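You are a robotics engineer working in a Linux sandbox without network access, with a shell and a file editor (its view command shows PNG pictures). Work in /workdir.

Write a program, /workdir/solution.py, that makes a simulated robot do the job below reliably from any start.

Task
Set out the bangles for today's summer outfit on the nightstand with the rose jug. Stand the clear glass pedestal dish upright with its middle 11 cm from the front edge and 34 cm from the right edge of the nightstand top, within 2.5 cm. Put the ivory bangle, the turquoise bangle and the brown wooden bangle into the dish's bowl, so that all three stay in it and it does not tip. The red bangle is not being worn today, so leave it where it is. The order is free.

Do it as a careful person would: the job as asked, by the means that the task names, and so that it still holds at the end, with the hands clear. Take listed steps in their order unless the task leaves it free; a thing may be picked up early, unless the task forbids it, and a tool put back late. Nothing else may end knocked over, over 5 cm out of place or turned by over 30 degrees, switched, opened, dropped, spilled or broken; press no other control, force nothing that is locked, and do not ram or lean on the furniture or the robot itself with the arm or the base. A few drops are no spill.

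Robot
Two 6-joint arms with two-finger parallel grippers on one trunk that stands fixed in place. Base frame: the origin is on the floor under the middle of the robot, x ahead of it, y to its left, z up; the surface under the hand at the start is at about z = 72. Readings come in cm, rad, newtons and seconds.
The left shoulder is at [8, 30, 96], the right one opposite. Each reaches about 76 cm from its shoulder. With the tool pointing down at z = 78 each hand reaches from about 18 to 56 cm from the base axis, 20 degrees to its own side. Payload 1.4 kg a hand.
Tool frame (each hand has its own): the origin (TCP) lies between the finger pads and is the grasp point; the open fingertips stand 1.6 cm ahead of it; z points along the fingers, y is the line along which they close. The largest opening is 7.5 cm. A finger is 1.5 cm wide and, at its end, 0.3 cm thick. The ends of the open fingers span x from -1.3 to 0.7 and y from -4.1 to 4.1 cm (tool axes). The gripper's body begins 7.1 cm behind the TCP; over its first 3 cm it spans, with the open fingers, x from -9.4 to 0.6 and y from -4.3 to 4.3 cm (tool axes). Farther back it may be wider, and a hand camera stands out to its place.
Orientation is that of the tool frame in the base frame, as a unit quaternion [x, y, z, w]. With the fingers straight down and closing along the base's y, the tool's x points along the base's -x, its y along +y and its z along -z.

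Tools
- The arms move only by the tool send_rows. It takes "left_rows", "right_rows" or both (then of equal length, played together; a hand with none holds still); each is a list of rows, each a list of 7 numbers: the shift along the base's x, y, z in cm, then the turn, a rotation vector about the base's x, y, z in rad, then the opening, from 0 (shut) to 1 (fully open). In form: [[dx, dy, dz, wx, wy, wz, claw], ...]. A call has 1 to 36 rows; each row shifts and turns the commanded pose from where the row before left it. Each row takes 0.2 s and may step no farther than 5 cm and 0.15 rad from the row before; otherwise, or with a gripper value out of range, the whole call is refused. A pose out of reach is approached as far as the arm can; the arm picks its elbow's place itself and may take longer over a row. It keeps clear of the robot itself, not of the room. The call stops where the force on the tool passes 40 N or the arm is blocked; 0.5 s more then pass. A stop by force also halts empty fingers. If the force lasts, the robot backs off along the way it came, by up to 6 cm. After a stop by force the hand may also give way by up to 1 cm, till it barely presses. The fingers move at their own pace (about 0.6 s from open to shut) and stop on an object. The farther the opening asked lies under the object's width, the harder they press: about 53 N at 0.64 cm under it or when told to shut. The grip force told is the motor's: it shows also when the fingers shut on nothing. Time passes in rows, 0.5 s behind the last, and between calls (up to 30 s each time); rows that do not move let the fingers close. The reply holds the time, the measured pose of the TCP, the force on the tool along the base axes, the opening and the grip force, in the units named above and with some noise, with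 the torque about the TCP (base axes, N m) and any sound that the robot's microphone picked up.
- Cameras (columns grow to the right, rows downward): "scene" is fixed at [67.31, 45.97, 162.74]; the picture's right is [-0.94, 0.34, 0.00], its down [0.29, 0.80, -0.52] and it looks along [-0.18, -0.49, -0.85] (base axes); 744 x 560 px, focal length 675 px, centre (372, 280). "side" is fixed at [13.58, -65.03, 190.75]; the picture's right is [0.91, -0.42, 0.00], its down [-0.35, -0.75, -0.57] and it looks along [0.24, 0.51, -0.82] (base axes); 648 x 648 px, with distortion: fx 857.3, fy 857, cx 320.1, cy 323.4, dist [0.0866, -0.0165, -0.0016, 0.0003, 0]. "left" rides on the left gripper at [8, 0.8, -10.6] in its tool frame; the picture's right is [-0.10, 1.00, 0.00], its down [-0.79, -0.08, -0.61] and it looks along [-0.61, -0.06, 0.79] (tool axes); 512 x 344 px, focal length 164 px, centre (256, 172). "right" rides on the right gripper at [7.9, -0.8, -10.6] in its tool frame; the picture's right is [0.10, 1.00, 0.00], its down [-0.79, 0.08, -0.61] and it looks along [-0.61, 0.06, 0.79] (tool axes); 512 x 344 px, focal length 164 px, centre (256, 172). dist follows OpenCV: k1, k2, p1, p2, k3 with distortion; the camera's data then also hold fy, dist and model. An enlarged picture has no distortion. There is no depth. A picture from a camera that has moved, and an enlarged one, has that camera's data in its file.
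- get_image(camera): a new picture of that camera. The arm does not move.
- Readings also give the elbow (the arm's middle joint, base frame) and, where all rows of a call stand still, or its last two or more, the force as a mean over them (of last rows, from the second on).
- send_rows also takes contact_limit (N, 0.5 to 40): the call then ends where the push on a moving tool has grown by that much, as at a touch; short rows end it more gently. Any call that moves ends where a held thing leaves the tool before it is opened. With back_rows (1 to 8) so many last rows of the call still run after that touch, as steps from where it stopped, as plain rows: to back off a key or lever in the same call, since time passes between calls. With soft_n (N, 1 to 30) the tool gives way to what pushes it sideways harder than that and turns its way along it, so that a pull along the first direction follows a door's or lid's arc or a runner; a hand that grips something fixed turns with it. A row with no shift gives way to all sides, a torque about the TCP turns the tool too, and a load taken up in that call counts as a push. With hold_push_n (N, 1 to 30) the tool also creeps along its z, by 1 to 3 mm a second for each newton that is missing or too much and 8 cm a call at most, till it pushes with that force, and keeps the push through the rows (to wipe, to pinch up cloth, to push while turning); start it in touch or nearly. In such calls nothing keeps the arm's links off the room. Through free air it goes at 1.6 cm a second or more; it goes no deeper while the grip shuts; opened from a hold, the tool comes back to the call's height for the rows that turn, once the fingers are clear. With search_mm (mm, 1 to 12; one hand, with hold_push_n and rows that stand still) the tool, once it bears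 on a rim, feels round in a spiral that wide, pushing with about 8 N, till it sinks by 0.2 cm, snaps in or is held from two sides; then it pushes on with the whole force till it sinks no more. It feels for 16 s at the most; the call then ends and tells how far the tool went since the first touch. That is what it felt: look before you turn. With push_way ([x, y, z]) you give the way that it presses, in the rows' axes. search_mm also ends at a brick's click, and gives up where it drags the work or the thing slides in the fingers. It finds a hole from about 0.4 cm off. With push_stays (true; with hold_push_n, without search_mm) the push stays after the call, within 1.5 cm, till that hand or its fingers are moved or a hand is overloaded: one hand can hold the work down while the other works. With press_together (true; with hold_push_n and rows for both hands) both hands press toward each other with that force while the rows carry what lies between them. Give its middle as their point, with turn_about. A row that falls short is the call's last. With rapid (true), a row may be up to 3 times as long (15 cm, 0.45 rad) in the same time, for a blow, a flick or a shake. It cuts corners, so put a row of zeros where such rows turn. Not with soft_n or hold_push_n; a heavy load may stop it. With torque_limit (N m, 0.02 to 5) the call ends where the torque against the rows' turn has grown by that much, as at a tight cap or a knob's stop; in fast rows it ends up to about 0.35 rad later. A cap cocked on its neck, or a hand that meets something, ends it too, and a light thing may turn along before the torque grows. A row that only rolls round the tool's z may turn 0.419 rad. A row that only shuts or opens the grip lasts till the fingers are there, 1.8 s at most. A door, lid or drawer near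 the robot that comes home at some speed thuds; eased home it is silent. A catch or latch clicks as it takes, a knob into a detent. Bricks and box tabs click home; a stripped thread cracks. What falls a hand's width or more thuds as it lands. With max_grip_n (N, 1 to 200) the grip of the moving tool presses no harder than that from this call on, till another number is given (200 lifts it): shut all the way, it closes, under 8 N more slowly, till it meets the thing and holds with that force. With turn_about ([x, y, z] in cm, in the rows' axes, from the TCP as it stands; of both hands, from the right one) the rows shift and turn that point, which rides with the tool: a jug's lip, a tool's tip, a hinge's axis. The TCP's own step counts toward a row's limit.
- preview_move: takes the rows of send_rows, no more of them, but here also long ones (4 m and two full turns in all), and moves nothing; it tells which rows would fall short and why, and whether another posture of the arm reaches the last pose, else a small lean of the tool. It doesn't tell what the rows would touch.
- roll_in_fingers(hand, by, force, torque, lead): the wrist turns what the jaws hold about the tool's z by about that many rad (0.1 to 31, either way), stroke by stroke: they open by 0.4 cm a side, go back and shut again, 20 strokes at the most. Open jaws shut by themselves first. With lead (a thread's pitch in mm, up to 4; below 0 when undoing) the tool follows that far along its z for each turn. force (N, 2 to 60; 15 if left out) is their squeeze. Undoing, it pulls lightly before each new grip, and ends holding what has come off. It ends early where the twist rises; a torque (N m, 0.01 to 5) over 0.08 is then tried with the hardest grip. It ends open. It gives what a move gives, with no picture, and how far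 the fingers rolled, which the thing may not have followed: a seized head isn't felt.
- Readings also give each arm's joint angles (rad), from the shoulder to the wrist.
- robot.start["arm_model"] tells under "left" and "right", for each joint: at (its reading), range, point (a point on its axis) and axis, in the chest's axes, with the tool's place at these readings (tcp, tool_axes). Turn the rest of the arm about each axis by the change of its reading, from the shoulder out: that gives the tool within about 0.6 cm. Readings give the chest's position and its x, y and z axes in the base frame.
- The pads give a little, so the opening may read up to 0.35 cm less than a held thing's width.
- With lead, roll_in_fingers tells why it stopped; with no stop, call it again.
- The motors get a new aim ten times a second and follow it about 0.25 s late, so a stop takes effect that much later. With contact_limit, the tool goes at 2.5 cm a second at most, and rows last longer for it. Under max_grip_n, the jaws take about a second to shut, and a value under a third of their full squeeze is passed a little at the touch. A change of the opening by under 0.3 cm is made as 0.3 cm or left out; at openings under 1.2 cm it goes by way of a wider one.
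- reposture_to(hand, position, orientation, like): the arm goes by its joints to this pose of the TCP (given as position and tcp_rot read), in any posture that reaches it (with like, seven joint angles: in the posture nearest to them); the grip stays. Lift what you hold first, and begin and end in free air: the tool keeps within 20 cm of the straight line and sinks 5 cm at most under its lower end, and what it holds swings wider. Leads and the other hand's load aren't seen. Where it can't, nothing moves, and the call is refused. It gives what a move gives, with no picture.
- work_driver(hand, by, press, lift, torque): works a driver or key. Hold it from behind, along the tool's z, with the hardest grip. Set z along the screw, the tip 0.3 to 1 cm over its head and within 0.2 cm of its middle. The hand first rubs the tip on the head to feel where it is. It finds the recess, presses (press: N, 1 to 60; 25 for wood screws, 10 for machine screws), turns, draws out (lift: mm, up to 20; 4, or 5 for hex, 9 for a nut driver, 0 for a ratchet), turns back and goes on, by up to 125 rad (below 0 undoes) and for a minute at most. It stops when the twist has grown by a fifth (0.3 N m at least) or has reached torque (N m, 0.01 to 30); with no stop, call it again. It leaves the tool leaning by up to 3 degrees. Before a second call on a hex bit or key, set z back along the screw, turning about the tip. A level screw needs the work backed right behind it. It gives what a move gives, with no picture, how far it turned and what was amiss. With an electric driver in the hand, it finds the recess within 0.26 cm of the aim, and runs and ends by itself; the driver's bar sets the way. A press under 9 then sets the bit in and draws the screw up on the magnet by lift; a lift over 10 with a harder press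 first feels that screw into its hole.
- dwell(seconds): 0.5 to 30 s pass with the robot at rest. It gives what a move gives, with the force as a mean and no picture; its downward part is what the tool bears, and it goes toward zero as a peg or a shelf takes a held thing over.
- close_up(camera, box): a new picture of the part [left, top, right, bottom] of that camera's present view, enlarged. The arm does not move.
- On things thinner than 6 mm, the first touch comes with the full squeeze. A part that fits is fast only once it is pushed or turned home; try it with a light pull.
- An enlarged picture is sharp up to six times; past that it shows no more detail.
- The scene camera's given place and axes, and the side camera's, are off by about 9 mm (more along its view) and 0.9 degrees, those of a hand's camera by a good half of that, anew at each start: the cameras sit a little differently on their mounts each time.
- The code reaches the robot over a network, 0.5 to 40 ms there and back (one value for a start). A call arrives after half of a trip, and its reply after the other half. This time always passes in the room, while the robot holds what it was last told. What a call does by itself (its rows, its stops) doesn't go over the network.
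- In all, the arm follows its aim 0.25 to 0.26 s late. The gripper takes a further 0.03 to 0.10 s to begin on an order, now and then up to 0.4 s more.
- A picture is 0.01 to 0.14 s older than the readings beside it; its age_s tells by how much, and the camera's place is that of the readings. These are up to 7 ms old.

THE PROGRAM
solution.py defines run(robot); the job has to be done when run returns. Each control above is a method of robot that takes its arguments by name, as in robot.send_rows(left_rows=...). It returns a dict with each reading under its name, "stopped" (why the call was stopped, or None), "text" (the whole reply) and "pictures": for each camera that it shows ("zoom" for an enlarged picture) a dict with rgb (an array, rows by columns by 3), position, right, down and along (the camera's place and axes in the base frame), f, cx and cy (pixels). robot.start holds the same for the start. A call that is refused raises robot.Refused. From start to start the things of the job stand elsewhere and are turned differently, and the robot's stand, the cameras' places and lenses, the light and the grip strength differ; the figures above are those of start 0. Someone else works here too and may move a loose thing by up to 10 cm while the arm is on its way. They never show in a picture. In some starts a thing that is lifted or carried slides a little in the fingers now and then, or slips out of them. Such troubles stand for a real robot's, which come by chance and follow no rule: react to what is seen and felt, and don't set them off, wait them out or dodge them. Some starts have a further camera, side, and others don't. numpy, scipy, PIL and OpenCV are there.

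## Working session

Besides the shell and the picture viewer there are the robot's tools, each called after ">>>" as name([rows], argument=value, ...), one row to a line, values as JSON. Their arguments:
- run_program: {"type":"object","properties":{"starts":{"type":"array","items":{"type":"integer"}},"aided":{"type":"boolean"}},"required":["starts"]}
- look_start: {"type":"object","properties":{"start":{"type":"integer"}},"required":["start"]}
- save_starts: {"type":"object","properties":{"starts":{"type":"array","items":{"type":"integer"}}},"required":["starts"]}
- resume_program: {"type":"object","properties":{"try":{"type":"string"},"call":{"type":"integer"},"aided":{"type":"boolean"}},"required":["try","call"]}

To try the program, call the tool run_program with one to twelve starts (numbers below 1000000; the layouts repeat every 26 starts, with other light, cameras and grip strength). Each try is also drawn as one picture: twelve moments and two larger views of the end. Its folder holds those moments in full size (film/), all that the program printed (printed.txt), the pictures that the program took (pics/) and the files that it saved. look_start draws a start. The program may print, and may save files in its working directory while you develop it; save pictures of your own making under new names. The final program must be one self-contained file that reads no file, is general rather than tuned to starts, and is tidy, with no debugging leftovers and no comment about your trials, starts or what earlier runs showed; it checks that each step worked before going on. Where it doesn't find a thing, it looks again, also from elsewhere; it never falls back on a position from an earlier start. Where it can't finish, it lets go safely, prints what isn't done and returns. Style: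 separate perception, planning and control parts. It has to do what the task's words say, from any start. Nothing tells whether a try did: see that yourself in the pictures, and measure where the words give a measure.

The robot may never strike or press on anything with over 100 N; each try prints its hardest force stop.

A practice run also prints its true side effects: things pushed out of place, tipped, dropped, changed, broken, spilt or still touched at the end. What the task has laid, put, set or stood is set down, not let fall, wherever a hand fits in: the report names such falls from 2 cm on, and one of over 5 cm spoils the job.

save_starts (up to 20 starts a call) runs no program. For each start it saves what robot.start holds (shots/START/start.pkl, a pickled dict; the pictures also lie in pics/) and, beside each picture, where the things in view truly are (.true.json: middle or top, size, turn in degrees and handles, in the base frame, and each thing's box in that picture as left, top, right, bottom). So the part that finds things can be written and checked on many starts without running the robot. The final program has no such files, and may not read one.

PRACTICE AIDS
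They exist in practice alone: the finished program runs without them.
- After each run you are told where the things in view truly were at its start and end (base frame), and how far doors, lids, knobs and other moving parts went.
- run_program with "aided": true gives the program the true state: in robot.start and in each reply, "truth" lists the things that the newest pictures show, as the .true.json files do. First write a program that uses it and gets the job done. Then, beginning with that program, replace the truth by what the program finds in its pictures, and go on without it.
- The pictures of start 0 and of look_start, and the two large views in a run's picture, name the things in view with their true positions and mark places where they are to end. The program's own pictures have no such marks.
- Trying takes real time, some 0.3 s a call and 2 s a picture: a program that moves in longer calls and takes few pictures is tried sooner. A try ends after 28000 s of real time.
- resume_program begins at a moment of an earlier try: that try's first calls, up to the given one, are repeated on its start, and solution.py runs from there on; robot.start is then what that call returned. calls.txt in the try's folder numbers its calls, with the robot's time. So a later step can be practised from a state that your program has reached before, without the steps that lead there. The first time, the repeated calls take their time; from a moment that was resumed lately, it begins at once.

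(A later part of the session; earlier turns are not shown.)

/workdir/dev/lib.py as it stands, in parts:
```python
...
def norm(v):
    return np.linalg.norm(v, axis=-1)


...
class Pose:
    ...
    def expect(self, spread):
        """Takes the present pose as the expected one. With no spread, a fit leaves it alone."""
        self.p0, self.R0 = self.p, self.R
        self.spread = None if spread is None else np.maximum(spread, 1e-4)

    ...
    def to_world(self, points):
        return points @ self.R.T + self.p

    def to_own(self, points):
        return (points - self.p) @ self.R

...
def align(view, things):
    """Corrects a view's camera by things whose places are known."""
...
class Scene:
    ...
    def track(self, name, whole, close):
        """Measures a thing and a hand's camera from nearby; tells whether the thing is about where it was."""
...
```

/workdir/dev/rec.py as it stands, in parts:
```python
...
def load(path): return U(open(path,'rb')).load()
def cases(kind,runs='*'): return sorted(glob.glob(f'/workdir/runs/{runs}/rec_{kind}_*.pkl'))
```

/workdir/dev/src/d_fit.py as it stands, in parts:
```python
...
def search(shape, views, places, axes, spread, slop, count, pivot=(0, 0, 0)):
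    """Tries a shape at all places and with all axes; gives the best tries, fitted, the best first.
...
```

```bash
cd /workdir/dev && cat src/c_shapes.py src/d_fit.py src/e_survey.py
```

```text
# ========================================================================== perception: shapes
# outline(eye) gives the points of a shape's edges as seen from eye, and normals that are square
# to the lines of sight and point to the darker side (zero for an edge that is not to be sought).
# slack is how exact the outline is, and bulk lists the convex parts that the shape fills. All is
# in the shape's own frame.

def strokes(starts, ends, count):
    """Points spread along straight lines, and the lines' directions there."""
    runs = np.subtract(ends, starts)
    share = ((np.arange(count) + 0.5) / count)[:, None, None]
    return (starts + share * runs).reshape(-1, 3), np.tile(runs, (count, 1))


def sight_normals(points, tangents, toward, eye):
    normals = unit(np.cross(tangents, points - eye))
    return normals * np.sign((normals * toward).sum(-1, keepdims=True))


def lathe(profile, count=48):
    """The corners of a turned body, from its (radius, height) pairs."""
    return np.concatenate([radius * circle(count) + height * UP for radius, height in profile])


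def octagon(depths, half, low, high, cut):
    """The corners of an octagonal slab in a photo frame that leans back along x."""
    side = [(half - cut, low), (half, low + cut), (half, high - cut), (half - cut, high)]
    corners = [(depth, way * y, z) for depth in depths for y, z in side for way in (1, -1)]
    return np.array(corners) @ turn([0, 0.208, 0]).T + 0.27 * UP


class Solid:
    """A shape of convex parts, each as its corners, a number of outline points and 1 if pale, -1 if dark."""
    channel = "pale"

    def __init__(self, slack, parts, unseen=()):
        self.slack, self.parts = slack, parts
        self.bulk = [corners for corners, _, _ in parts] + list(unseen)

    def outline(self, eye):
        return tuple(map(np.concatenate, zip(*(self.part_outline(eye, *part) for part in self.parts))))

    @staticmethod
    def part_outline(eye, corners, count, shade):
        middle = corners.mean(0)
        sight = unit(middle - eye)
        side = unit(np.cross(sight, UP + [1e-3, 0, 0]))
        seen = (corners - eye) @ np.stack([side, np.cross(sight, side), sight], 1)
        flat = seen[:, :2] / np.maximum(seen[:, 2:], 0.5)
        loop = cv2.convexHull(flat.astype(np.float32), returnPoints=False).ravel()
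        loop = np.r_[loop, loop[0]]
        lengths = np.r_[0, np.cumsum(norm(np.diff(flat[loop], axis=0)))]
        at = np.interp((np.arange(count) + 0.5) / count * lengths[-1], lengths, np.arange(len(loop)))
        starts = corners[loop[at.astype(int)]]
        runs = corners[loop[at.astype(int) + 1]] - starts
        points = starts + runs * (at % 1)[:, None]
        return points, sight_normals(points, runs, shade * (points - middle), eye)


class Torus:
    """A bangle; its origin is its middle."""
    slack = 0.06

    def __init__(self, radius, tube, channel):
        self.radius, self.tube, self.channel = radius, tube, channel
        self.bulk = [lathe([(radius + tube, -tube), (radius + tube, tube)])]

    def outline(self, eye):
        radial = circle(40)
        core = self.radius * radial
        normals = unit(np.cross(np.cross(UP, radial), eye - core))
        normals = np.concatenate([normals, -normals])
        return np.concatenate([core, core]) + self.tube * normals, normals


class Corner:
    """The front and the right edge of the nightstand's top; they run along its y and its x.

    The right edge counts only from over the top: from outside, the moulding under it looks the same.
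    """
    channel, slack, bulk = "pale", 0.15, []
    MOULDING = 0.3

    def outline(self, eye):
        front = strokes([[-self.MOULDING, 2, 0]], [[-self.MOULDING, 66, 0]], 48)
        right = strokes([[2, 0, 0]], [[36, 0, 0]], 32)
        points, tangents = map(np.concatenate, zip(front, right))
        counts = np.repeat([True, eye[1] > 0], (48, 32))
        return points, counts[:, None] * sight_normals(points, tangents, [20, 30, 0] - points, eye)


class Fingers:
    """The edges of the two fingers in the tool's frame, at one opening."""
    channel, slack = "any", 0.04
    LINES = ([[0.85, 0.17, 1.38], [0.84, 0.61, -1.39], [0.87, 2.0, -4.88]],
             [[0.66, -0.1, 0.0], [0.58, 0.4, -5.2]],
             [[-0.4, 0.0, 1.3], [-1.64, 0.01, 0.53], [-2.87, 0.07, -1.43]])

    def __init__(self, gap):
        pieces = np.array([pair for line in self.LINES for pair in zip(line, line[1:])]) + [0, gap / 2, 0]
        pieces = np.concatenate([pieces, pieces * [1, -1, 1]])
        self.points, self.tangents = strokes(pieces[:, 0], pieces[:, 1], 10)

    def outline(self, eye):
        return self.points, unit(np.cross(self.tangents, self.points - eye))


CORNER = Corner()
RIM_RADIUS, RIM_HEIGHT, WALL_SLOPE = 5.38, 12.79, 1.01
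BOWL = [(1.2, 7.83), (1.72, 8.1), (2.24, 8.46), (2.77, 8.92), (3.29, 9.48), (3.81, 10.14), (4.33, 10.91),
        (4.86, 11.79), (RIM_RADIUS, RIM_HEIGHT)]
DISH = Solid(0.08, [(lathe(BOWL), 56, 1), (lathe([(3.15, 0), (3.15, 0.44)]), 40, 1)], [lathe([(1, 0), (1, 8)])])
PHOTO_FRAME = Solid(0.15, [(octagon((0, 1.27), 7.25, 0, 18.93, 3.4), 48, 1),
                           (octagon((0.52,), 3.9, 3.46, 15.47, 1.53), 24, -1)],
                    [np.array([(x, y, z) for x, z in ((1.5, 0), (9.5, 0), (4, 13)) for y in (-2, 2)])])
JUG = Solid(0.2, [(lathe([(2.8, 0.3), (4.8, 2.5), (5.7, 4.5), (5.25, 6.5), (4.15, 8.5)]), 40, 1),
                  (lathe([(4.42, 14.0)]), 24, -1)], [lathe([(4.2, 8.5), (5.5, 14), (3, 16.5)])])
LAMP = Solid(0.2, [(lathe([(5.15, 0.2), (6.85, 2.5), (7.25, 5.5), (6.73, 8.5), (5.42, 11.5), (2.9, 14.5)]), 40, 1),
                   (lathe([(8.7, 17.55), (8.25, 34.8)]), 48, 1)])
BANGLE, LIFTED_BANGLE = Torus(3.35, 0.55, "vivid"), Torus(3.35, 0.55, "any")
BANGLES = {**dict.fromkeys(WORN, BANGLE), "red bangle": Torus(3.56, 0.65, "vivid")}


# ========================================================================= perception: fitting

class Thing(Pose):
    """A shape at a pose."""

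    def __init__(self, shape, p=(0, 0, 0), R=None, spread=None):
        super().__init__(p, R, spread)
        self.shape = shape

    def outline(self, view):
        points, normals = self.shape.outline(self.to_own(view.camera.p))
        return self.to_world(points), normals @ self.R.T

    def edges(self, view, reach):
        """Its outline in a view, the measured offsets from it, their quality and their error."""
        points, normals = self.outline(view)
        error = np.hypot(self.shape.slack, 0.5 * view.cm_per_pixel(points.mean(0)))
        offsets, quality = view.measure_edges(self.shape.channel, points, normals, max(reach, 3 * error))
        return points, normals, offsets, quality, error

    def support(self, view):
        """The share of its outline that the view confirms."""
        _, _, offsets, quality, error = self.edges(view, 0)
        return float(np.mean(quality * np.exp(-0.5 * (offsets / (1.3 * error)) ** 2)))

    def confirmation(self, views):
        """Its support from the two cameras that show it best."""
        supports = {view.camera: self.support(view) for view in sorted(views, key=self.support)}
        return np.prod(sorted(supports.values())[-2:]) ** 0.5


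class Sight:
    """The line along which a camera saw the middle of a thing."""

    def __init__(self, camera, point):
        self.camera, self.way = camera, unit(camera.to_own(point))


def miss(thing, sight, _):
    """Like Thing.edges, for how far a line of sight passes from a thing's middle."""
    side = unit(np.cross(sight.way, [1, 0, 0]))
    normals = np.stack([side, np.cross(sight.way, side)]) @ sight.camera.R.T
    return np.tile(thing.p, (2, 1)), normals, normals @ (sight.camera.p - thing.p), np.ones(2), 0.25


def fit(sightings, reaches, cameras=True, measure=Thing.edges):
    """Moves the loose ones among the things and cameras till the outlines lie on the pictures' edges.

    sightings is a list of (thing, view); reaches tells how far each round looks for edges.
    """
    poses = [thing for thing, _ in sightings] + [view.camera for _, view in sightings if cameras]
    loose = list(dict.fromkeys(pose for pose in poses if pose.spread is not None))
    if not loose:
        return
    firmness = np.concatenate([pose.spread for pose in loose]) ** -2.0
    for reach in reaches:
        rows, data = [], []
        for thing, view in sightings:
            points, normals, offsets, quality, error = measure(thing, view, reach)
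            block = np.zeros((len(points), len(loose), 6))
            for pose, sign in ((thing, 1), (view.camera, -1)):
                if pose in loose:
                    block[:, loose.index(pose)] = sign * np.hstack([normals, np.cross(points - pose.p, normals)])
            rows.append(block.reshape(len(points), -1))
            data.append(np.stack([offsets, quality, np.full(len(points), error)]))
        rows, (offsets, quality, error) = np.concatenate(rows), np.concatenate(data, 1)
        pull = firmness * np.concatenate([pose.deviation() for pose in loose])
        step = np.zeros(len(firmness))
        for width in (0.8, 0.5, 0.3, 0.2):
            scale = np.maximum(width * reach, 2 * error)
            weighted = rows.T * (0.5 * quality / error ** 2 / (1 + ((offsets - rows @ step) / scale) ** 2) ** 2)
            step = np.linalg.solve(weighted @ rows + np.diag(firmness), weighted @ offsets - pull)
        for pose, part in zip(loose, step.reshape(-1, 6)):
            pose.nudge(part)


def search(shape, views, places, axes, spread, slop, count, pivot=(0, 0, 0)):
    """Tries a shape at all places and with all axes; gives the best tries, fitted, the best first.

    pivot is the point of the shape that is put at the places; slop is about their spacing.
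    """
    scores = np.zeros((len(axes), len(places)))
    cells = np.unique((places - places.min(0)) // 8, axis=0, return_inverse=True)[1].ravel()
    for view in views:
        blur = slop / view.cm_per_pixel(places.mean(0))
        for cell, k in np.ndindex(cells.max() + 1, len(axes)):
            block = places[cells == cell]
            points, normals = Thing(shape, block.mean(0) - axes[k] @ pivot, axes[k]).outline(view)
            outlines = points + (block - block.mean(0))[:, None]
            scores[k, cells == cell] += view.meet_edges(shape.channel, blur, outlines, normals)
    found = []
    for _ in range(count):
        k, at = np.unravel_index(scores.argmax(), scores.shape)
        scores[:, norm(places - places[at]) < 4 * slop] = -np.inf
        found.append(Thing(shape, places[at] - axes[k] @ pivot, axes[k], spread))
        fit([(found[-1], view) for view in views], slop * np.array([1.6, 1.2, 0.8, 0.6]), cameras=False)
    return sorted(found, key=lambda thing: -sum(map(thing.support, views)))


def align(view, things):
    """Corrects a view's camera by things whose places are known."""
    camera, span = view.camera, 2.5 * view.camera.spread[3]
    vectors = grid(steps(span, span / 6), steps(span, span / 6), steps(span, span / 3)) @ camera.R.T
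    turns, scores = turn(vectors), -0.5 * (norm(vectors) / span) ** 2
    for thing in things:
        points, normals = thing.outline(view)
        outlines = (points - camera.p) @ turns + camera.p
        scores += len(points) * view.meet_edges(thing.shape.channel, 0.12 * span * view.f[0], outlines, normals)
    camera.R = turns[scores.argmax()] @ camera.R
    fit([(thing, view) for thing in things], (1.2, 0.8, 0.6, 0.4))


def find_mount(pictures, gaps, nominal):
    """Where a hand's camera truly sits in the tool's frame, and how well the fingers confirm that."""
    mount = Pose(nominal.p, nominal.R, [0.6] * 3 + [0.005] * 3)
    sightings = [(Thing(Fingers(gap)), View(picture, mount)) for picture, gap in zip(pictures, gaps)]
    shifts = grid(steps(1.5, 0.1), steps(1.5, 0.1), steps(2.4, 0.16)) @ mount.R.T
    scores = np.zeros(len(shifts))
    for fingers, view in sightings:
        points, normals = fingers.outline(view)
        blur = 0.08 / view.cm_per_pixel(fingers.p)
        scores += np.concatenate([view.meet_edges("any", blur, points - part[:, None], normals)
                                  for part in np.array_split(shifts, 30)])
    mount.p = mount.p + shifts[scores.argmax()]
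    fit(sightings, (0.3, 0.2, 0.15, 0.15))
    return Pose(mount.p, mount.R), min(fingers.support(view) for fingers, view in sightings)


def find_held(thing, view):
    """A held thing as it now sits in the fingers. It and the view's camera are in the tool's frame."""
    grip = np.array([0, 0, 1.0])
    places = grip + grid(steps(1.2, 0.3), steps(0.3, 0.3), steps(1.2, 0.3))
    slid = search(thing.shape, [view], places, thing.R @ leans(0.6, 0.12), [0.5] * 3 + [0.1] * 3, 0.2, 3,
                  thing.to_own(grip))[0]
    same = Thing(thing.shape, thing.p, thing.R, [0.1] * 3 + [0.03] * 3)
    fit([(same, view)], (0.3, 0.2, 0.2))
    doubt = 1.15 + 0.75 * norm(turn_vector(slid.R @ same.R.T))
    return slid if slid.support(view) > doubt * same.support(view) else same


# ======================================================================= perception: the scene

ON_TOP = [1, 1, 0.04, 0, 0, 0]
TOP_PLACES = grid(np.arange(28, 82, 0.7), np.arange(-50, 50, 0.7), [TOP_Z])
STANDING = {
    "nightstand": (CORNER, grid(np.arange(20, 54, 0.6), np.arange(-58, -18, 0.6), [TOP_Z]), yaws(0.125, 0.025)),
    "photo frame": (PHOTO_FRAME, TOP_PLACES, yaws(0.6, 0.15)),
    "jug": (JUG, TOP_PLACES, yaws(0, 1)),
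    "lamp": (LAMP, TOP_PLACES, yaws(0, 1)),
    "dish": (DISH, TOP_PLACES, yaws(0, 1)),
}
CONFIRMED, LIKELY = 0.35, 0.26  # shares of an outline that the pictures have to show


def colour_of(bangle, view):
    """The name of the bangle whose colour shows within this outline."""
    pixels = view.project(bangle.to_world(bangle.shape.radius * circle(40)))
    red, green, blue = np.median(view.sample(view.rgb, pixels)[view.shows(pixels)], 0) + 1
    if green > 1.25 * red:
        return "turquoise bangle"
    if min(red, green, blue) > 0.68 * max(red, green, blue):
        return "ivory bangle"
    return "wooden bangle" if green - blue > 0.18 * (red - min(green, blue)) else "red bangle"


def spot_bangles(views):
    """The bangles that lie on the top, the clearest first, each with its name."""
    places = grid(np.arange(24, 80, 0.45), np.arange(-52, 52, 0.45), [TOP_Z + BANGLE.tube])
    spread = ON_TOP if len(views) > 1 else [1.5] * 3 + [0.06] * 3
    rings = search(BANGLE, views, places, yaws(0, 1), spread, 0.4, 8)
    shown = [(ring, max(views, key=ring.support)) for ring in rings]
    return [(colour_of(ring, view), ring) for ring, view in shown if ring.support(view) > 0.42]


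def lying_bangle(name, place, spread=None):
    return Thing(BANGLES[name], [*place[:2], TOP_Z + BANGLES[name].tube], spread=spread)


def first_bangles(views):
    """Finds the bangles in each view alone, and corrects the cameras till their lines of sight meet."""
    spots = [(name, ring, view) for view in views for name, ring in spot_bangles([view])]
    bangles, sightings = {}, []
    for name in dict.fromkeys(name for name, _, _ in spots):
        named = [(ring, view) for other, ring, view in spots if other == name]
        places = np.array([ring.p0 for ring, _ in named])
        supports = np.array([ring.support(view) - 0.3 for ring, view in named])
        middle = places[(np.exp(-(norm(places - places[:, None]) / 5) ** 2) @ supports).argmax()]
        bangles[name] = lying_bangle(name, middle, [9, 9, 0, 0, 0, 0])
        sightings += [(bangles[name], Sight(view.camera, ring.p))
                      for ring, view in named if norm(ring.p0 - middle) < 10]
    fit(sightings, (10, 8, 5, 3, 2), measure=miss)
    return {name: lying_bangle(name, ring.p) for name, ring in bangles.items()}


class Scene:
    """What is known of the nightstand and the things on it."""

    def __init__(self):
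        self.things = {}
        self.in_bowl = {}

    @property
    def goal(self):
        return self.things["nightstand"].to_world(np.array([GOAL_FROM_FRONT, GOAL_FROM_RIGHT, 0]))

    def dish_error(self):
        return norm((self.things["dish"].p - self.goal)[:2])

    def missing(self):
        return [name for name in (*STANDING, *WORN) if name not in self.things and name not in self.in_bowl]

    def pile_height(self):
        """How high the bangles in the bowl reach above the dish's foot."""
        return max([ring.p[2] + 0.5 * BANGLE.radius * np.sin(ring.tilt()) + BANGLE.tube
                    for ring in self.in_bowl.values()], default=0)

    def update(self, views, least=CONFIRMED):
        """Checks the known things against these views, and seeks those that are not where they were."""
        known = dict(self.things)
        things = known or first_bangles(views)
        for view in views:
            align(view, things.values())
        self.things = {name: thing for name, thing in things.items()
                       if name == "nightstand" or thing.confirmation(views) > CONFIRMED}
        self.refit(views, known)
        for name, (shape, places, axes) in STANDING.items():
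            if name not in self.things:
                thing = search(shape, views, places, axes, ON_TOP[:5] + [0.1 * (len(axes) > 1)], 0.5, 4)[0]
                if thing.confirmation(views) > least:
                    self.things[name] = thing
                    self.refit(views, known)
                elif name in known and name != "dish":
                    self.things[name] = known[name]
        if not all(name in self.things for name in BANGLES):
            for name, ring in spot_bangles(views):
                if name not in self.things and ring.confirmation(views) > CONFIRMED:
                    self.things[name] = lying_bangle(name, ring.p)
                    self.in_bowl.pop(name, None)
            self.refit(views, known)

    def refit(self, views, known):
        """Fits the cameras and the things together; landmarks that are known already stay put."""
        for name, thing in self.things.items():
            if thing is not known.get(name) or name in ("dish", *WORN):
                thing.expect(ON_TOP[:5] + [0.1 * (thing.shape in (CORNER, PHOTO_FRAME))])
        fit([(thing, view) for thing in self.things.values() for view in views], (1.0, 0.7, 0.5, 0.4, 0.3))
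        for thing in self.things.values():
            thing.expect(None)

    def track(self, name, whole, close):
        """Measures a thing and a hand's camera from nearby; tells whether the thing is about where it was."""
        old = self.things[name]
        places = old.p + grid(steps(2, 0.25), steps(2, 0.25), [0])
        thing = search(old.shape, [close], places, [old.R], [0.3] * 3 + [0.02] * 3, 0.25, 2)[0]
        whole.camera.p = whole.camera.p + (old.p - thing.p) * UP
        thing = Thing(old.shape, [*thing.p[:2], old.p[2]], old.R, [0.5, 0.5, 0.04, 0, 0, 0])
        thing.p0 = old.p
        fit([(thing, close)] + [(other, whole) for other in self.things.values() if other is not old],
            (0.5, 0.4, 0.3, 0.2))
        thing.expect(None)
        if thing.support(close) < LIKELY:
            return False
        self.things[name] = thing
        return True

    def find_in_bowl(self, name, views):
        """Seeks a bangle on top of what lies in the bowl; tells whether it is there."""
        dish = self.things["dish"]
        low = max(self.pile_height() + 0.2, RIM_HEIGHT - 2.2)
        places = dish.p + grid(steps(1.8, 0.3), steps(1.8, 0.3), low + np.arange(0, 2, 0.3))
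        for ring in search(LIFTED_BANGLE, views, places, leans(0.45, 0.15), [0.5] * 3 + [0.1] * 3, 0.2, 4):
            best = max(views, key=ring.support)
            if ring.support(best) > CONFIRMED and colour_of(ring, best) == name:
                self.in_bowl[name] = ring.shifted(-dish.p)
                return True
        return False
```

```bash
cd /workdir/dev && cat dbg.py stub.py ed.py brief.sh mv.sh judge.py fake.py p2.py; ls; ls ..; ls ../runs 2>/dev/null | tail -20
```

```text
import resource, rec, lib, numpy as np, cv2, os, time, pickle, traceback
from lib import *
from common import draw, sheet
np.set_printoptions(precision=2,suppress=True,linewidth=200)
TR={}; IMS=[]; ROWS=[]; ST={'n':0,'clock':0}
class Proxy:
    def __init__(s,r): s.r=r; s.start=r.start; s.Refused=r.Refused; s.up(r.start)
    def up(s,x):
        for t in x.get('truth',[]): TR[t['name']]=t
        ST['clock']=x.get('clock',ST['clock'])
    def __getattr__(s,k):
        f=getattr(s.r,k)
        if k=='send_rows': f=injected(f)
        def g(**kw):
            x=f(**kw); s.up(x); ST['n']+=1; ST['last']=x
            if k=='send_rows':
                side='left' if 'left_rows' in kw else 'right'; rows=np.array(kw[side+'_rows']); p=np.array(x[side+'_position']); name=TR.get('glass pedestal dish' if CUR.get('name')=='dish' else CUR.get('name'))
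                M.write(f"{ST['n']} {x['clock']:.1f} {side[0]} n={len(rows)} cmd {rows[:,:3].sum(0)} {np.degrees(rows[:,3:6].sum(0)).round(1)} got {p-ST.get(side,p)} at {p} F {np.array(x[side+'_wrist_force'])} gap {x[side+'_finger_gap']} {name and (name['centre'],name.get('tilt'))}\n"); M.flush(); ST[side]=p
                ROWS.append(dict(n=ST['n'],side=side,rows=rows,q=x[side+'_joint angles'],p=p,quat=x[side+'_tcp_rot'],gap=x[side+'_finger_gap'],F=x[side+'_wrist_force'],stopped=x['stopped']))
                T.write(f"{ST['n']} {x['text']}\n"); T.flush()
            if x.get('stopped'): log('STOP',x['stopped'])
            return x
        return g
F=None
import json
INJ={}
def injected(f):
    def g(**kw):
        side='left' if 'left_rows' in kw else 'right'; rows=kw[side+'_rows']; h=CUR.get('hand')
        ring=h is not None and h.side==side and h.held is not None and h.held.shape is not DISH
        dish=h is not None and h.side==side and h.held is not None and h.held.shape is DISH
        if ring and INJ.get('drop') and len(rows)>8 and CUR['name'] in INJ['drop']:
            frac=INJ['drop'].pop(CUR['name']); n=max(1,int(frac*len(rows))); log('INJECT drop',frac)
            f(**{side+'_rows':rows[:n]}); f(**{side+'_rows':[[0]*6+[0.3]]}); x=dict(f(**{side+'_rows':[[0]*7]})); x['stopped']='the held thing has left the tool'; return x
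        if ring and INJ.get('loosen') and len(rows)>8 and CUR['name'] in INJ['loosen']:
            n=INJ['loosen'].pop(CUR['name']); log('INJECT loosen',n)
            x=f(**kw,max_grip_n=n); return f(**{side+'_rows':[[0]*7]},max_grip_n=30)
        if dish and INJ.get('dishdrop') and len(rows)>4:
            INJ['dishdrop'][0]-=1
            if INJ['dishdrop'][0]<=0:
                INJ['dishdrop'].pop(0); log('INJECT dishdrop')
                f(**{side+'_rows':rows[:len(rows)//2]+[r[:6]+[0.2] for r in rows[len(rows)//2:len(rows)//2+2]]}); x=dict(f(**{side+'_rows':[[0]*7]})); x['stopped']='the held thing has left the tool'; return x
        return f(**kw)
    return g
def goal_shift(j):
    if 'goal' in INJ and len(j.scene.in_bowl)>=INJ['goal'][0]:
        _,a,b=INJ.pop('goal'); lib.GOAL_FROM_FRONT+=a; lib.GOAL_FROM_RIGHT+=b; log('INJECT goal',a,b)
wrap_later=[goal_shift]
def log(*a):
    F.write(f"[{ST['n']} {ST['clock']:.0f}s] "+' '.join(str(x) for x in a)+'\n'); F.flush()
def tr(name):
    t=TR.get('glass pedestal dish' if name=='dish' else name)
    return '' if t is None else f"TRUE {t['centre']} {t.get('tilt')}"
def keep(v,things,tag):
    im=draw(v,things); im=cv2.resize(im,(384,int(384*im.shape[0]/im.shape[1])),interpolation=cv2.INTER_AREA)[:258].copy()
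    cv2.putText(im,f"{ST['n']} {tag}",(3,14),0,0.5,(255,255,0),1); IMS.append(im)
def wrap(o,name,after=None,before=None):
    f=getattr(o,name)
    def g(*a,**k):
        if before: before(*a,**k)
        r=f(*a,**k)
        if after: after(r,*a,**k)
        return r
    setattr(o,name,g)
CUR={}
def hs(h): return f"tool {h.tool.p} err {h.error.p} {np.degrees(turn_vector(h.error.R)).round(1)} gap {h.gap}"
wrap(lib,'find_mount',lambda r,p,g,n: log('mount',r[0].p-n.p,round(r[1],2)))
def a_update(r,s,views,least=0):
    log('update',len(views),'views;',' '.join(f"{k[:5]}{t.p[:2].round(1)}{t.confirmation(views):.2f}" for k,t in s.things.items()),'bowl',list(s.in_bowl),'missing',s.missing(), 'dish_err %.2f'%s.dish_error() if 'dish' in s.things and 'nightstand' in s.things else '')
wrap(Scene,'update',a_update)
def a_track(r,s,name,whole,close):
    t=s.things[name]; log('track',name,r,t.p,'%.2f'%t.support(close),'cam',whole.camera.deviation()[:3],np.degrees(whole.camera.deviation()[3:]).round(1),tr(name)); keep(close,[t],name)
wrap(Scene,'track',a_track)
def a_held(r,t,v):
    log('held %.2f'%r.support(v),r.p,'d',r.p-t.p,'lean %.1f'%np.degrees(np.arccos(min(1,abs(r.R[:,2]@t.R[:,2])))),tr(CUR.get('name',''))); keep(v,[r],'held')
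wrap(lib,'find_held',a_held)
def a_bowl(r,s,name,views):
    log('bowl',name,r,(s.in_bowl[name].p,round(np.degrees(s.in_bowl[name].tilt()))) if r else '',tr(name))
    t=[Thing(LIFTED_BANGLE,s.in_bowl[name].p+s.things['dish'].p,s.in_bowl[name].R)] if r else []
    if r: log('   support',[round(t[0].support(v),2) for v in views])
    keep(views[-1],t,'bowl')
wrap(Scene,'find_in_bowl',a_bowl)
wrap(lib,'plan_dish',lambda r,*a: (CUR.update(name='dish'),log('PLAN dish',*r.key,'%.1f'%r.cost)))
wrap(lib,'plan_bangle',lambda r,s,h,b,name,p: (CUR.update(name=name),log('PLAN',name,*r.key,'%.1f'%r.cost)))
wrap(Room,'way',lambda r,s,b,st,e,rise: log('  way',st.p.round(1),*[p.p.round(1) for p in r[0][1::2]],'cost %.0f clear %.1f'%r[1:]))
wrap(Hand,'send',lambda r,h,poses,speed,**k: (M.write(f'    short {r[:3]} {np.degrees(r[3:]).round(1)}\n'),M.flush()))
wrap(Hand,'lower',lambda r,h,p,near: log('lower %.2f'%r,hs(h),'off',h.tool.p-p.p,tr(CUR.get('name',''))))
wrap(Job,'let_go',lambda r,j,h,o: log('let go',hs(h),tr(CUR.get('name','')),tr('dish')),lambda j,h,o: log('before let go',(h.tool@h.held).p,'tilt %.1f'%np.degrees((h.tool@h.held).tilt()),tr(CUR.get('name',''))))
wrap(Job,'pinch',lambda r,j,h,*a: log('pinched',hs(h),tr(CUR['name'])))
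wrap(Job,'locate',lambda r,j,h: log('  locate',hs(h)))
wrap(Job,'look_at_load',None,lambda j,h: CUR.update(hand=h))
def recorder(kind):
    def f(*a):
        h=CUR.get('hand'); rec.dump(dict(args=a,truth=dict(TR),name=CUR.get('name'),tool=h.tool if h else None,gap=h.gap if h else None),f"rec_{kind}_{ST['n']:03d}.pkl")
    return f
wrap(Scene,'update',None,recorder('update')); wrap(Scene,'track',None,recorder('track')); wrap(lib,'find_held',None,recorder('held')); wrap(Scene,'find_in_bowl',None,recorder('bowl'))
wrap(Job,"open_steps",None,goal_shift)
def run(robot):
    global F,M,T
    M=open('moves.txt','w'); T=open('texts.txt','w')
    F=open('log.txt','w'); TR.clear(); IMS.clear(); ST.update(n=0,clock=0); t=time.time()
    INJ.clear(); CUR.clear(); lib.GOAL_FROM_FRONT,lib.GOAL_FROM_RIGHT=11.0,34.0
    q=json.load(open('/workdir/dev/inject.json'))
    INJ.update(q.get(os.getcwd().split('start')[-1],{}))
    if INJ: log('INJ',INJ)
    lib.print=lambda *a: (log(*a),print(*a))
    try: lib.run(Proxy(robot))
    except Exception: log(traceback.format_exc()); raise
    finally:
        pickle.dump(ROWS,open('rows.pkl','wb'))
        if IMS: sheet(IMS,6,'sheet.jpg')
        log('real',round(time.time()-t),'cpu',round(time.process_time()),'MB',resource.getrusage(0).ru_maxrss//1000)
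import sys; sys.path.insert(0,'/workdir/dev')
from dbg import run
def sub(path,*pairs):
    path='/workdir/dev/src/'+path+'.py' if '/' not in path else path
    s=open(path).read()
    for a,b in pairs:
        assert s.count(a)==1,(path,a,s.count(a))
        s=s.replace(a,b)
    open(path,'w').write(s)
def between(path,a,b,new):
    path='/workdir/dev/src/'+path+'.py' if '/' not in path else path
    s=open(path).read(); assert s.count(a)==1,(a,s.count(a)); i=s.index(a); j=s.index(b,i+1) if b else len(s)
    open(path,'w').write(s[:i]+new+s[j:])
# condensed log
grep -h "INJ\|Trouble\|PLAN\|bowl \(ivory\|turq\|wood\)\|update\|Not done\|Done\|Error\|before let" /workdir/runs/$1/log.txt | sed -e 's/red b\[[^]]*\][0-9.]*//; s/night\[[^]]*\][0-9.]*//; s/photo\[[^]]*\][0-9.]*//; s/jug\[[^]]*\][0-9.]*//; s/lamp\[[^]]*\][0-9.]*//; s/ bangle//g; s/  */ /g; s/array//' | cut -c1-200
awk -v a=$2 -v b=$3 '/^[0-9]/{p=($1>=a && $1<=b); if(p) printf "\n%s",$0; next} p{printf "%s",$0}' /workdir/runs/$1/moves.txt | sed -e 's/  */ /g' -e 's/\[ /[/g' -e 's/ \]/]/g' -e 's/ n=/ n/' -e 's/got \[[^]]*\] //' | cut -d' ' -f1,4- ; echo
"""per run: calls, troubles, nudges of bystanders seen in the truth records, largest dish tilt while carried"""
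import sys,glob,re,rec,numpy as np,os
for d in sorted(glob.glob('/workdir/runs/'+sys.argv[1])):
    L=open(d+'/log.txt').read(); first={}; worst={}
    for f in sorted(glob.glob(d+'/rec_*.pkl'),key=lambda f:f[-7:]):
        for k,t in rec.load(f)['truth'].items():
            if any(w in k for w in ('lamp','frame','jug','red','doily')) and 'centre' in t and 'switch' not in k:
                first.setdefault(k,np.array(t['centre'])); m=np.linalg.norm(first[k]-t['centre'])
                if m>0.15 and m>worst.get(k,(0,))[0]: worst[k]=(round(m,1),f[-7:-4])
    tilt=[int(x) for x in re.findall(r'held \S+ \[ ?[5-9].*TRUE .*\] (\d+)',L)]
    held=[float(x) for x in re.findall(r'held (\d\.\d\d)',L)]; trk=[float(x) for x in re.findall(r'track .* True \[.*?\] (\d\.\d\d)',L)]
    print(os.path.basename(d),L.strip().split('\n')[-1].split(']')[0],'tilt',max(tilt,default=0),'held',min(held,default=0),'track',min(trk,default=0),worst or '',re.findall(r'\[(\d+) \d+s\] Trouble: (.*)',L) or '')
import lib, numpy as np
from lib import *
from common import load
class R: pass
def hands(n=0):
    r=R(); r.start=load(n)[0]; return Hand(r,'left'),Hand(r,'right')
def scene(tx,ty,rings={}):
    s=Scene(); o=np.array([tx,ty,72.])
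    s.things={'nightstand':Thing(CORNER,o+[-9,-37,0]),'photo frame':Thing(PHOTO_FRAME,o+[12.03,4.17,0],turn(-0.052*UP)),'jug':Thing(JUG,o+[19.5,-25,0]),'lamp':Thing(LAMP,o+[17.8,21.4,0]),'dish':Thing(DISH,o+[23,-6,0]),'red bangle':Thing(BANGLES['red bangle'],o+[-3,-27.5,0.65])}
    for k,p in rings.items(): s.things[k]=Thing(BANGLE,[p[0],p[1],72.55])
    return s
def layout(n):
    T=load(n)[1]; c=T['right nightstand top'].get('top') or T['right nightstand top']['centre']
    return scene(c[0],c[1],{k:T[k]['centre'] for k in WORN if k in T})
from fake import *
H=hands()
for tx,ty in ((50,-5.5),(50,4.5)):
    print(tx,ty)
    for dx in (5,3,0):
        row=[]
        for dy in (6,3,0,-3,-6):
            s=scene(tx,ty); d=s.things['dish']; d.p=d.p+[dx,dy,0]
            c=Room(s,'dish').distance(d.to_world(LOAD_POINTS[DISH])).min()
            if c<0.45: row.append('%-28s'%'-'); continue
            try:
                g=plan_dish(s,H,Counter()); room=Room(s,'dish'); held=g.take.inverse()@d
                cl=room.way(balls(Thing(DISH,held.p,held.R)),g.take.shifted(DISH_LIFT*UP),g.leave.shifted(DISH_LIFT*UP),0)[2]
                row.append('%-28s'%('%.1f %s %.1f %.2f %+d w%.1f'%(c,g.key[1][0],*g.key[2:],cl)))
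            except Trouble: row.append('%-28s'%('%.1f NONE'%c))
        print('  ',dx,*row)
__pycache__
anch.pkl
brief.sh
build.sh
common.py
dbg.py
dviews.pkl
ed.py
exp.py
fake.py
fallback_v4.py
fr1.py
fr2.py
fr3.py
frame.py
h5.py
h6.py
inject.json
judge.py
jumps.py
k0.py
lag.py
lib.py
mem.py
mounts.pkl
mv.sh
o1.txt
o2.txt
p1.py
p2.py
p3.py
p4.py
plot.py
probe_fric.py
rec.py
rows.pkl
s1.py
s2.py
src
src_v3
src_v4
stub.py
t1.py
t10.py
t11.py
t2.py
t3.py
t4.py
t5.py
t6.py
t7.py
t8.py
t9.py
v0.py
dev
pics
runs
shots
solution.py
start0
view
021_start106
021_start107
022_start104
022_start105
022_start106
022_start107
023_start108
023_start109
023_start110
023_start111
023_start112
023_start113
023_start114
023_start115
024_start15
024_start20
024_start21
024_start23
024_start3
024_start5
```

```bash
cd /workdir/dev && cp -r src src_v5 && cat > drift.py <<'E'
import sys,glob,re,numpy as np,os
np.set_printoptions(precision=2,suppress=True,linewidth=200)
for d in sorted(sum((glob.glob('/workdir/runs/'+g) for g in sys.argv[1:]),[])):
    seq=[];plan=''
    for l in open(d+'/log.txt'):
        if 'PLAN dish' in l: seq=[]; plan=l.split('dish')[1].strip()
        m=re.search(r'track dish True \[(.*?)\].*TRUE \[(.*?)\]',l)
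        if m: seq.append(np.array(m[1].split(),float)[:2]-np.array(m[2].split(','),float)[:2])
        if 'pinched' in l and plan:
            print(os.path.basename(d),plan,'first',seq[0],'last',seq[-1],'%.2f'%np.linalg.norm(seq[-1]-seq[0]),len(seq)); plan=''
E
python drift.py '022_*' '023_*' '024_*'; cat rec.py; grep -n "track dish\|locate\|way\|pinched" ../runs/024_start3/log.txt | sed -n 1,48p | cut -c1-190
```

```text
"""record / replay of perception calls"""
import pickle, io, cv2, numpy as np, lib, glob
def shapes(): return {id(v):k for k,v in vars(lib).items() if isinstance(v,(lib.Solid,lib.Torus,lib.Corner))}|{id(lib.BANGLES['red bangle']):'RED'}
def mkview(png,d):
    v=lib.View(dict(rgb=cv2.imdecode(png,1),f=d['f'][0],fy=d['f'][1],cx=d['centre'][0]+.5,cy=d['centre'][1]+.5,dist=d['dist']),d['camera']); return v
class P(pickle.Pickler):
    def persistent_id(s,o): return s.sh.get(id(o))
    def reducer_override(s,o):
        if isinstance(o,lib.View): return mkview,(cv2.imencode('.png',o.rgb,[16,1])[1],dict(f=o.f,centre=o.centre,dist=o.dist,camera=o.camera))
        return NotImplemented
class U(pickle.Unpickler):
    def persistent_load(s,k): return lib.BANGLES['red bangle'] if k=='RED' else getattr(lib,k)
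def dump(o,path):
    with open(path,'wb') as f:
        p=P(f); p.sh=shapes(); p.dump(o)
def load(path): return U(open(path,'rb')).load()
def cases(kind,runs='*'): return sorted(glob.glob(f'/workdir/runs/{runs}/rec_{kind}_*.pkl'))
4:[25 22s]   way [ 64.2 -10.1  85.5] [ 59.5 -15.6  85.5] [ 51.6 -16.4  85.1] [44.  -7.7 85.1] cost 99 clear 1.4
5:[25 22s]   way [ 64.7 -10.5  85.3] [ 60.1 -15.7  85.3] [ 52.3 -17.1  85.1] [44.7 -8.  84.9] cost 97 clear 1.4
6:[25 22s]   way [ 65.  -10.8  85.5] [ 53.2 -19.6  85.5] [ 50.1 -14.   85.5] [44.9 -8.2 85.1] cost 143 clear 1.0
7:[25 22s]   way [ 65.6 -11.   85.3] [ 53.9 -19.8  85.3] [ 50.8 -14.2  85.3] [45.6 -8.3 84.9] cost 142 clear 1.0
8:[25 22s]   way [64.  -9.8 85.3] [ 62.2 -14.6  85.3] [ 51.4 -16.7  85.2] [43.8 -7.5 84.9] cost 76 clear 1.9
9:[25 22s]   way [ 65.8 -11.2  85.5] [ 52.8 -19.1  85.5] [ 51.7 -15.8  85.5] [45.9 -8.4 85.1] cost 238 clear 0.5
11:[28 47s]   way [ 34.9 -23.1  99.8] [ 42.1 -19.   96.4] [ 49.3 -14.9  92.9] [ 56.4 -10.7  89.5] cost 29 clear 5.4
12:[30 50s]   locate tool [ 56.73 -11.25  89.26] err [ 0.02 -0.54 -0.46] [ 1.6  1.7 -1.1] gap 3.59
13:[31 50s] track dish True [67.81 -6.68 71.92] 0.61 cam [ 0.13 -0.68 -0.35] [ 0.8 -0.6  1. ] TRUE [68.0, -6.5, 78.4] 0
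14:[33 52s]   locate tool [ 59.58 -11.    87.31] err [-0.38 -0.63 -0.51] [1.4 1.6 1.1] gap 3.59
15:[34 52s] track dish False [67.81 -6.68 71.92] 0.06 cam [-0.6  -0.45 -0.32] [-0.2 -1.2  1.6] TRUE [67.2, -3.6, 78.4] 0
17:[35 55s]   way [ 54.8 -11.   90.3] [ 48.2 -15.   93.6] [ 41.6 -19.   96.8] [ 35. -23. 100.] cost 27 clear 6.6
18:[38 60s]   way [ 32.2  35.  100.1] [ 33.1  31.  100. ] [ 34.1  27.  100. ] [ 35.  23. 100.] cost 13 clear 13.7
20:[45 64s]   way [65.3 -8.3 85.5] [ 54.3 -18.2  85.5] [ 48.9 -12.   85.3] [45.9 -8.4 85.1] cost 366 clear 0.2
21:[45 64s]   way [66.  -8.5 85.3] [ 54.9 -18.2  85.3] [ 49.6 -12.   85. ] [46.6 -8.4 84.9] cost 365 clear 0.2
22:[45 64s]   way [64.4 -7.9 85.5] [ 65.1 -12.3  85.5] [ 52.1 -18.   85.5] [44.9 -8.2 85.1] cost 196 clear 0.6
23:[45 64s]   way [63.8 -7.6 85.7] [ 64.  -11.9  85.7] [ 51.8 -17.3  85.7] [44.3 -7.9 85.3] cost 229 clear 0.6
24:[45 64s]   way [65.  -8.2 85.3] [ 66.  -12.2  85.3] [ 52.9 -18.3  85.3] [45.6 -8.3 84.9] cost 201 clear 0.6
25:[45 64s]   way [67.  -8.6 85.3] [ 55.9 -16.9  85.3] [47.5 -9.6 85.3] [47.6 -8.4 84.9] cost 400 clear 0.2
27:[48 71s]   way [ 35.3 -22.6 100.9] [ 42.6 -18.5  97.1] [ 49.8 -14.5  93.3] [ 57.  -10.4  89.5] cost 29 clear 4.8
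28:[50 74s]   locate tool [ 56.87 -10.81  89.17] err [-0.1  -0.44 -0.47] [ 1.5  2.  -1.1] gap 3.59
29:[51 74s] track dish True [66.93 -3.67 71.91] 0.52 cam [-0.02 -0.57 -0.29] [ 0.7 -0.   0.8] TRUE [67.2, -3.6, 78.4] 0
30:[53 76s]   locate tool [60.29 -9.6  87.26] err [-0.18 -0.42 -0.49] [ 1.2  1.9 -0.3] gap 3.59
31:[54 76s] track dish True [66.87 -3.83 71.92] 0.51 cam [-0.07 -0.32 -0.01] [-0.4  0.   1.1] TRUE [67.2, -3.6, 78.4] 0
32:[56 78s]   locate tool [61.4  -9.45 86.33] err [-0.16 -0.64 -0.54] [1.4 1.8 0.2] gap 3.59
33:[57 78s] track dish True [66.84 -3.84 71.92] 0.51 cam [ 0.06 -0.15 -0.01] [0.3 0.1 0.3] TRUE [67.2, -3.6, 78.4] 0
34:[59 79s]   locate tool [62.58 -9.   85.75] err [-0.18 -0.7  -0.49] [1.1 1.9 0.2] gap 3.59
35:[60 79s] track dish True [66.79 -3.87 71.93] 0.47 cam [-0.06 -0.1   0.03] [-0.3 -0.1  0. ] TRUE [67.2, -3.6, 78.4] 0
36:[62 80s]   locate tool [63.71 -8.69 84.65] err [-0.21 -0.68 -0.63] [1.3 1.5 1.1] gap 3.59
37:[63 80s] track dish True [66.74 -4.01 71.91] 0.44 cam [-0.07 -0.25 -0.29] [ 0.1 -0.5  0.9] TRUE [67.2, -3.6, 78.4] 0
38:[65 82s]   locate tool [64.86 -8.7  84.03] err [-0.2  -1.02 -0.66] [1.7 1.4 1.6] gap 3.59
39:[66 82s] track dish True [66.35 -4.05 71.9 ] 0.47 cam [-0.16 -0.63  0.19] [0.5 0.6 1.5] TRUE [67.2, -3.6, 78.4] 0
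40:[68 83s]   locate tool [64.19 -8.57 83.57] err [-0.54 -1.09 -0.75] [1.7 1.7 2.2] gap 3.59
41:[69 83s] track dish True [66.09 -3.96 71.88] 0.41 cam [-0.13  0.01 -0.13] [0.  0.3 0.1] TRUE [67.2, -3.6, 78.4] 0
42:[71 84s]   locate tool [64.04 -8.49 83.33] err [-0.57 -1.04 -0.83] [1.7 2.2 2.8] gap 3.59
43:[72 84s] track dish True [66.07 -3.92 71.86] 0.39 cam [0.01 0.   0.01] [0.1 0.2 0.2] TRUE [67.2, -3.6, 78.4] 0
44:[74 86s]   locate tool [64.13 -8.31 83.96] err [-0.54 -0.99 -0.8 ] [1.8 2.3 2.6] gap 3.59
45:[75 86s] track dish True [65.94 -3.9  71.83] 0.41 cam [0.01 0.08 0.08] [ 0.   0.2 -0.2] TRUE [67.2, -3.6, 78.4] 0
47:[83 95s] pinched tool [64.02 -8.33 85.25] err [-0.55 -0.98 -0.79] [1.8 2.4 2.8] gap 0.52 TRUE [66.5, -3.1, 79.7] 4
48:[83 95s]   way [64.6 -8.  85.6] [ 57.8 -17.9  85.2] [ 48.  -11.3  85.5] [46.4 -8.3 85.2] cost 358 clear 0.2
49:[86 99s]   locate tool [ 61.36 -13.04  86.13] err [-0.46 -1.15 -0.28] [2.8 1.5 2. ] gap 0.52
51:[89 102s]   locate tool [ 57.66 -17.48  85.04] err [-0.55 -0.89 -0.37] [2.7 1.  2.3] gap 0.52
53:[92 105s]   locate tool [ 53.3  -14.61  85.17] err [-0.11 -0.76 -0.68] [ 1.6  1.6 -0.1] gap 0.52
55:[95 108s]   locate tool [ 48.11 -11.37  85.74] err [-0.05 -0.61 -0.61] [ 1.4  2.  -0.6] gap 0.52
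57:[98 109s]   locate tool [47.37 -9.75 85.57] err [-0.   -0.55 -0.44] [ 1.2  2.2 -1. ] gap 0.52
59:[101 111s]   locate tool [46.6  -8.37 85.25] err [ 0.02 -0.52 -0.39] [ 1.2  2.5 -1. ] gap 0.52
64:[111 120s]   way [42.9 -9.9 88.6] [ 40.2 -14.2  92.4] [ 37.6 -18.6  96.2] [ 35. -23. 100.] cost 20 clear 3.2
65:[114 125s]   way [ 32.4  34.9 100.3] [ 33.3  30.9 100.2] [ 34.1  27.  100.1] [ 35.  23. 100.] cost 13 clear 13.7
```

```bash
cd /workdir/dev && sed -i "s/l.split('dish')\[1\]/l.split('dish')[-1]/" drift.py && python drift.py '022_*' '023_*' '024_*'
```

```text
022_start104 right 0.6 0.6 1.0 3.0 first [-0.31 -0.12] last [-0.38 -0.1 ] 0.07 6
022_start105 right 0.8 0.85 1.0 4.4 first [-0.27 -0.29] last [-0.79 -0.3 ] 0.52 9
022_start106 right 0.8 0.85 1.0 5.6 first [-0.04 -0.05] last [-0.55 -0.31] 0.57 6
022_start106 left 1.0 0.6 1.0 0.8 first [-0.42  0.28] last [-0.08  0.03] 0.42 6
022_start107 right 0.8 0.85 1.0 5.5 first [-0.3  -0.14] last [-0.39 -0.63] 0.50 6
023_start108 right 0.8 0.85 1.0 4.6 first [-0.31 -0.21] last [-0.28 -0.13] 0.09 6
023_start109 right 0.8 0.85 1.0 4.6 first [-0.28  0.04] last [-0.43 -0.05] 0.17 6
023_start110 right 0.8 0.85 1.0 4.4 first [-0.07 -0.19] last [-0.11 -0.17] 0.04 6
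023_start111 right 0.8 0.85 1.0 4.3 first [ 0.04 -0.04] last [-0.06  0.04] 0.13 6
023_start112 right 0.8 0.85 1.0 6.5 first [0.36 0.29] last [0.34 0.29] 0.02 6
023_start113 right 0.8 0.85 1.0 5.4 first [-0.72  0.  ] last [-0.82 -0.11] 0.15 6
023_start114 right 0.8 0.85 1.0 6.0 first [-0.1  -0.09] last [-0.6  -0.52] 0.66 6
023_start115 right 0.6 0.6 1.0 4.4 first [-0.17 -0.16] last [-0.45 -0.07] 0.29 6
024_start15 right 0.8 0.85 1.0 4.6 first [-0.07 -0.09] last [-0.05 -0.15] 0.06 6
024_start20 right 0.8 0.85 1.0 4.5 first [-0.25 -0.1 ] last [-0.6  -0.19] 0.36 6
024_start20 left 1.0 0.6 -1.0 0.8 first [-0.26 -0.25] last [-0.3  -0.34] 0.10 6
024_start21 right 0.6 0.6 1.0 2.9 first [-0.6   0.14] last [-0.51  0.04] 0.13 7
024_start23 right 0.8 0.85 1.0 5.7 first [-0.09 -0.09] last [-0.5  -0.23] 0.43 6
024_start3 right 1.0 0.85 1.0 6.8 first [-0.27 -0.07] last [-1.26 -0.3 ] 1.02 9
024_start5 right 0.8 0.85 1.0 4.5 first [-0.29  0.04] last [-0.39  0.02] 0.10 6
```

```bash
cd /workdir/dev && cat > t12.py <<'E'
import rec, lib, numpy as np, copy, sys, re
from lib import *
np.set_printoptions(precision=2,suppress=True,linewidth=200)
for run in sys.argv[1:]:
    print(run)
    first=None
    for f in rec.cases('track',run):
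        out=[]
        for mode in (0,1):
            d=rec.load(f); s,name,whole,close=d['args']
            if name!='dish' or s.things['dish'].p[0]<55: break
            T=np.array(d['truth']['glass pedestal dish']['centre'])[:2]
            old=s.things['dish']
            if first is None: first=old.p[:2]-T
            sh=np.r_[T+first-old.p[:2],0]
            if norm(sh)>2: first=None; break
            old.p=old.p+sh; c=whole.camera; c.p=c.p+sh; c.p0=c.p0+sh
            fr=s.things['photo frame']; dist=norm(fr.to_world(fr.shape.bulk[0])-c.p).min(); own=fr.to_own(c.p)
            if mode: s.things.pop('photo frame')
            for _ in range(3):
                c.expect([0.6]*3+[0.025]*3); align(whole,s.things.values()); ok=s.track(name,whole,close)
            out.append(s.things['dish'].p[:2]-T-first)
        else: print('  ',f[-7:-4],'%.1f'%dist,own.round(0),*out)
E
python t12.py 024_start3 022_start105 022_start106 023_start114 022_start107 024_start23 023_start108
```

```text
024_start3
   031 15.5 [-11. -12.  18.] [-0.25 -0.14] [ 0.28 -0.27]
   051 16.6 [-12. -14.  18.] [-0.21 -0.17] [ 0.06 -0.03]
   054 12.8 [ -8. -13.  16.] [-0.17 -0.44] [-0.23 -0.3 ]
   057 11.7 [ -7. -12.  15.] [-0.15 -0.4 ] [-0.23 -0.31]
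   060 10.4 [ -6. -12.  14.] [-0.14 -0.2 ] [-0.05 -0.27]
   063 9.5 [ -5. -12.  13.] [-0.05 -0.01] [-0.19 -0.09]
   066 8.5 [ -4. -11.  13.] [-0.89 -0.46] [-0.31 -0.07]
   069 8.7 [ -4. -11.  12.] [-0.96 -0.35] [-0.22 -0.5 ]
   072 8.7 [ -4. -11.  12.] [-0.78 -0.11] [-0.21  0.18]
   075 8.4 [ -4. -11.  13.] [-0.86  0.  ] [-0.17  0.24]
022_start105
   031 14.5 [-11.  -9.  17.] [-0.2  0. ] [0.06 0.06]
   034 11.6 [-8. -9. 16.] [-0.26 -0.01] [ 0.2 -0.2]
   037 11.1 [-8. -9. 14.] [-0.36 -0.02] [-0.2  0.3]
   040 8.9 [-5. -9. 14.] [-0.28 -0.12] [-0.09 -0.22]
   043 8.8 [-5. -9. 13.] [-0.44 -0.1 ] [-0.2  0.1]
   046 7.0 [-3. -9. 12.] [-0.54 -0.06] [-0.3   0.27]
   049 8.3 [-3. -9. 11.] [-0.94 -0.45] [0.08 0.47]
   052 7.9 [-4. -9. 13.] [-0.35 -0.08] [-0.38 -0.22]
   055 7.1 [-3. -9. 13.] [-0.58 -0.03] [-0.29 -0.04]
022_start106
   031 15.3 [-11. -12.  19.] [-0.29 -0.03] [-0.28  0.08]
   034 12.0 [ -8. -11.  16.] [-0.56 -0.1 ] [-0.16  0.15]
   037 10.5 [ -7. -10.  15.] [-0.57 -0.1 ] [-0.06 -0.21]
   040 9.3 [ -6. -10.  14.] [-0.41  0.03] [-0.36  0.26]
   043 8.5 [ -5. -10.  13.] [-0.36 -0.01] [-0.11 -0.35]
   046 7.4 [ -3. -10.  13.] [-0.2   0.04] [-0.41  0.31]
023_start114
   031 17.1 [-13. -12.  18.] [-0.21 -0.02] [-0.22  0.14]
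   034 13.3 [ -9. -11.  17.] [-0.4  -0.14] [-0.31  0.22]
   037 12.0 [ -8. -11.  15.] [-0.46 -0.19] [ 0.01 -0.26]
   040 10.7 [ -7. -11.  15.] [-0.49 -0.2 ] [-0.29 -0.11]
   043 9.7 [ -6. -11.  14.] [-0.33 -0.1 ] [-0.57  0.43]
   046 8.7 [ -4. -11.  13.] [-0.31 -0.15] [-0.23 -0.31]
022_start107
   031 15.3 [-11. -12.  18.] [-0.03 -0.01] [ 0.21 -0.02]
   034 12.3 [ -8. -11.  16.] [-0.22 -0.19] [ 0.16 -0.1 ]
   037 11.1 [ -7. -11.  15.] [-0.27 -0.26] [-0.08 -0.12]
   040 10.0 [ -6. -11.  14.] [-0.29 -0.27] [-0.12 -0.1 ]
   043 9.0 [ -5. -11.  13.] [-0.12 -0.23] [-0.04 -0.2 ]
   046 8.1 [ -3. -11.  12.] [-0.5   0.21] [-0.41  0.65]
024_start23
   031 17.1 [-13. -12.  18.] [-0.13 -0.05] [-0.08 -0.01]
   034 13.2 [-10. -10.  16.] [-0.32 -0.04] [-0.17  0.11]
   037 11.8 [ -8. -11.  15.] [-0.47 -0.09] [ 0.02 -0.36]
   040 10.9 [ -7. -11.  14.] [-0.41 -0.1 ] [-0.17 -0.15]
   043 9.5 [ -6. -10.  14.] [-0.44 -0.12] [-0.13 -0.29]
   046 8.7 [ -4. -10.  13.] [-0.42 -0.19] [-0.26 -0.13]
023_start108
   031 16.3 [-13. -10.  18.] [-0.31 -0.12] [-0.3  -0.14]
   034 12.5 [-9. -9. 16.] [-0.26 -0.03] [ 0.1  -0.12]
   037 11.2 [-8. -9. 15.] [-0.29 -0.04] [-0.15  0.05]
   040 10.2 [-7. -9. 14.] [-0.37 -0.15] [-0.02 -0.26]
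   043 8.8 [-5. -9. 13.] [-0.22 -0.03] [-0.04 -0.27]
   046 8.0 [-4. -9. 13.] [-0.19 -0.02] [-0.29  0.21]
```

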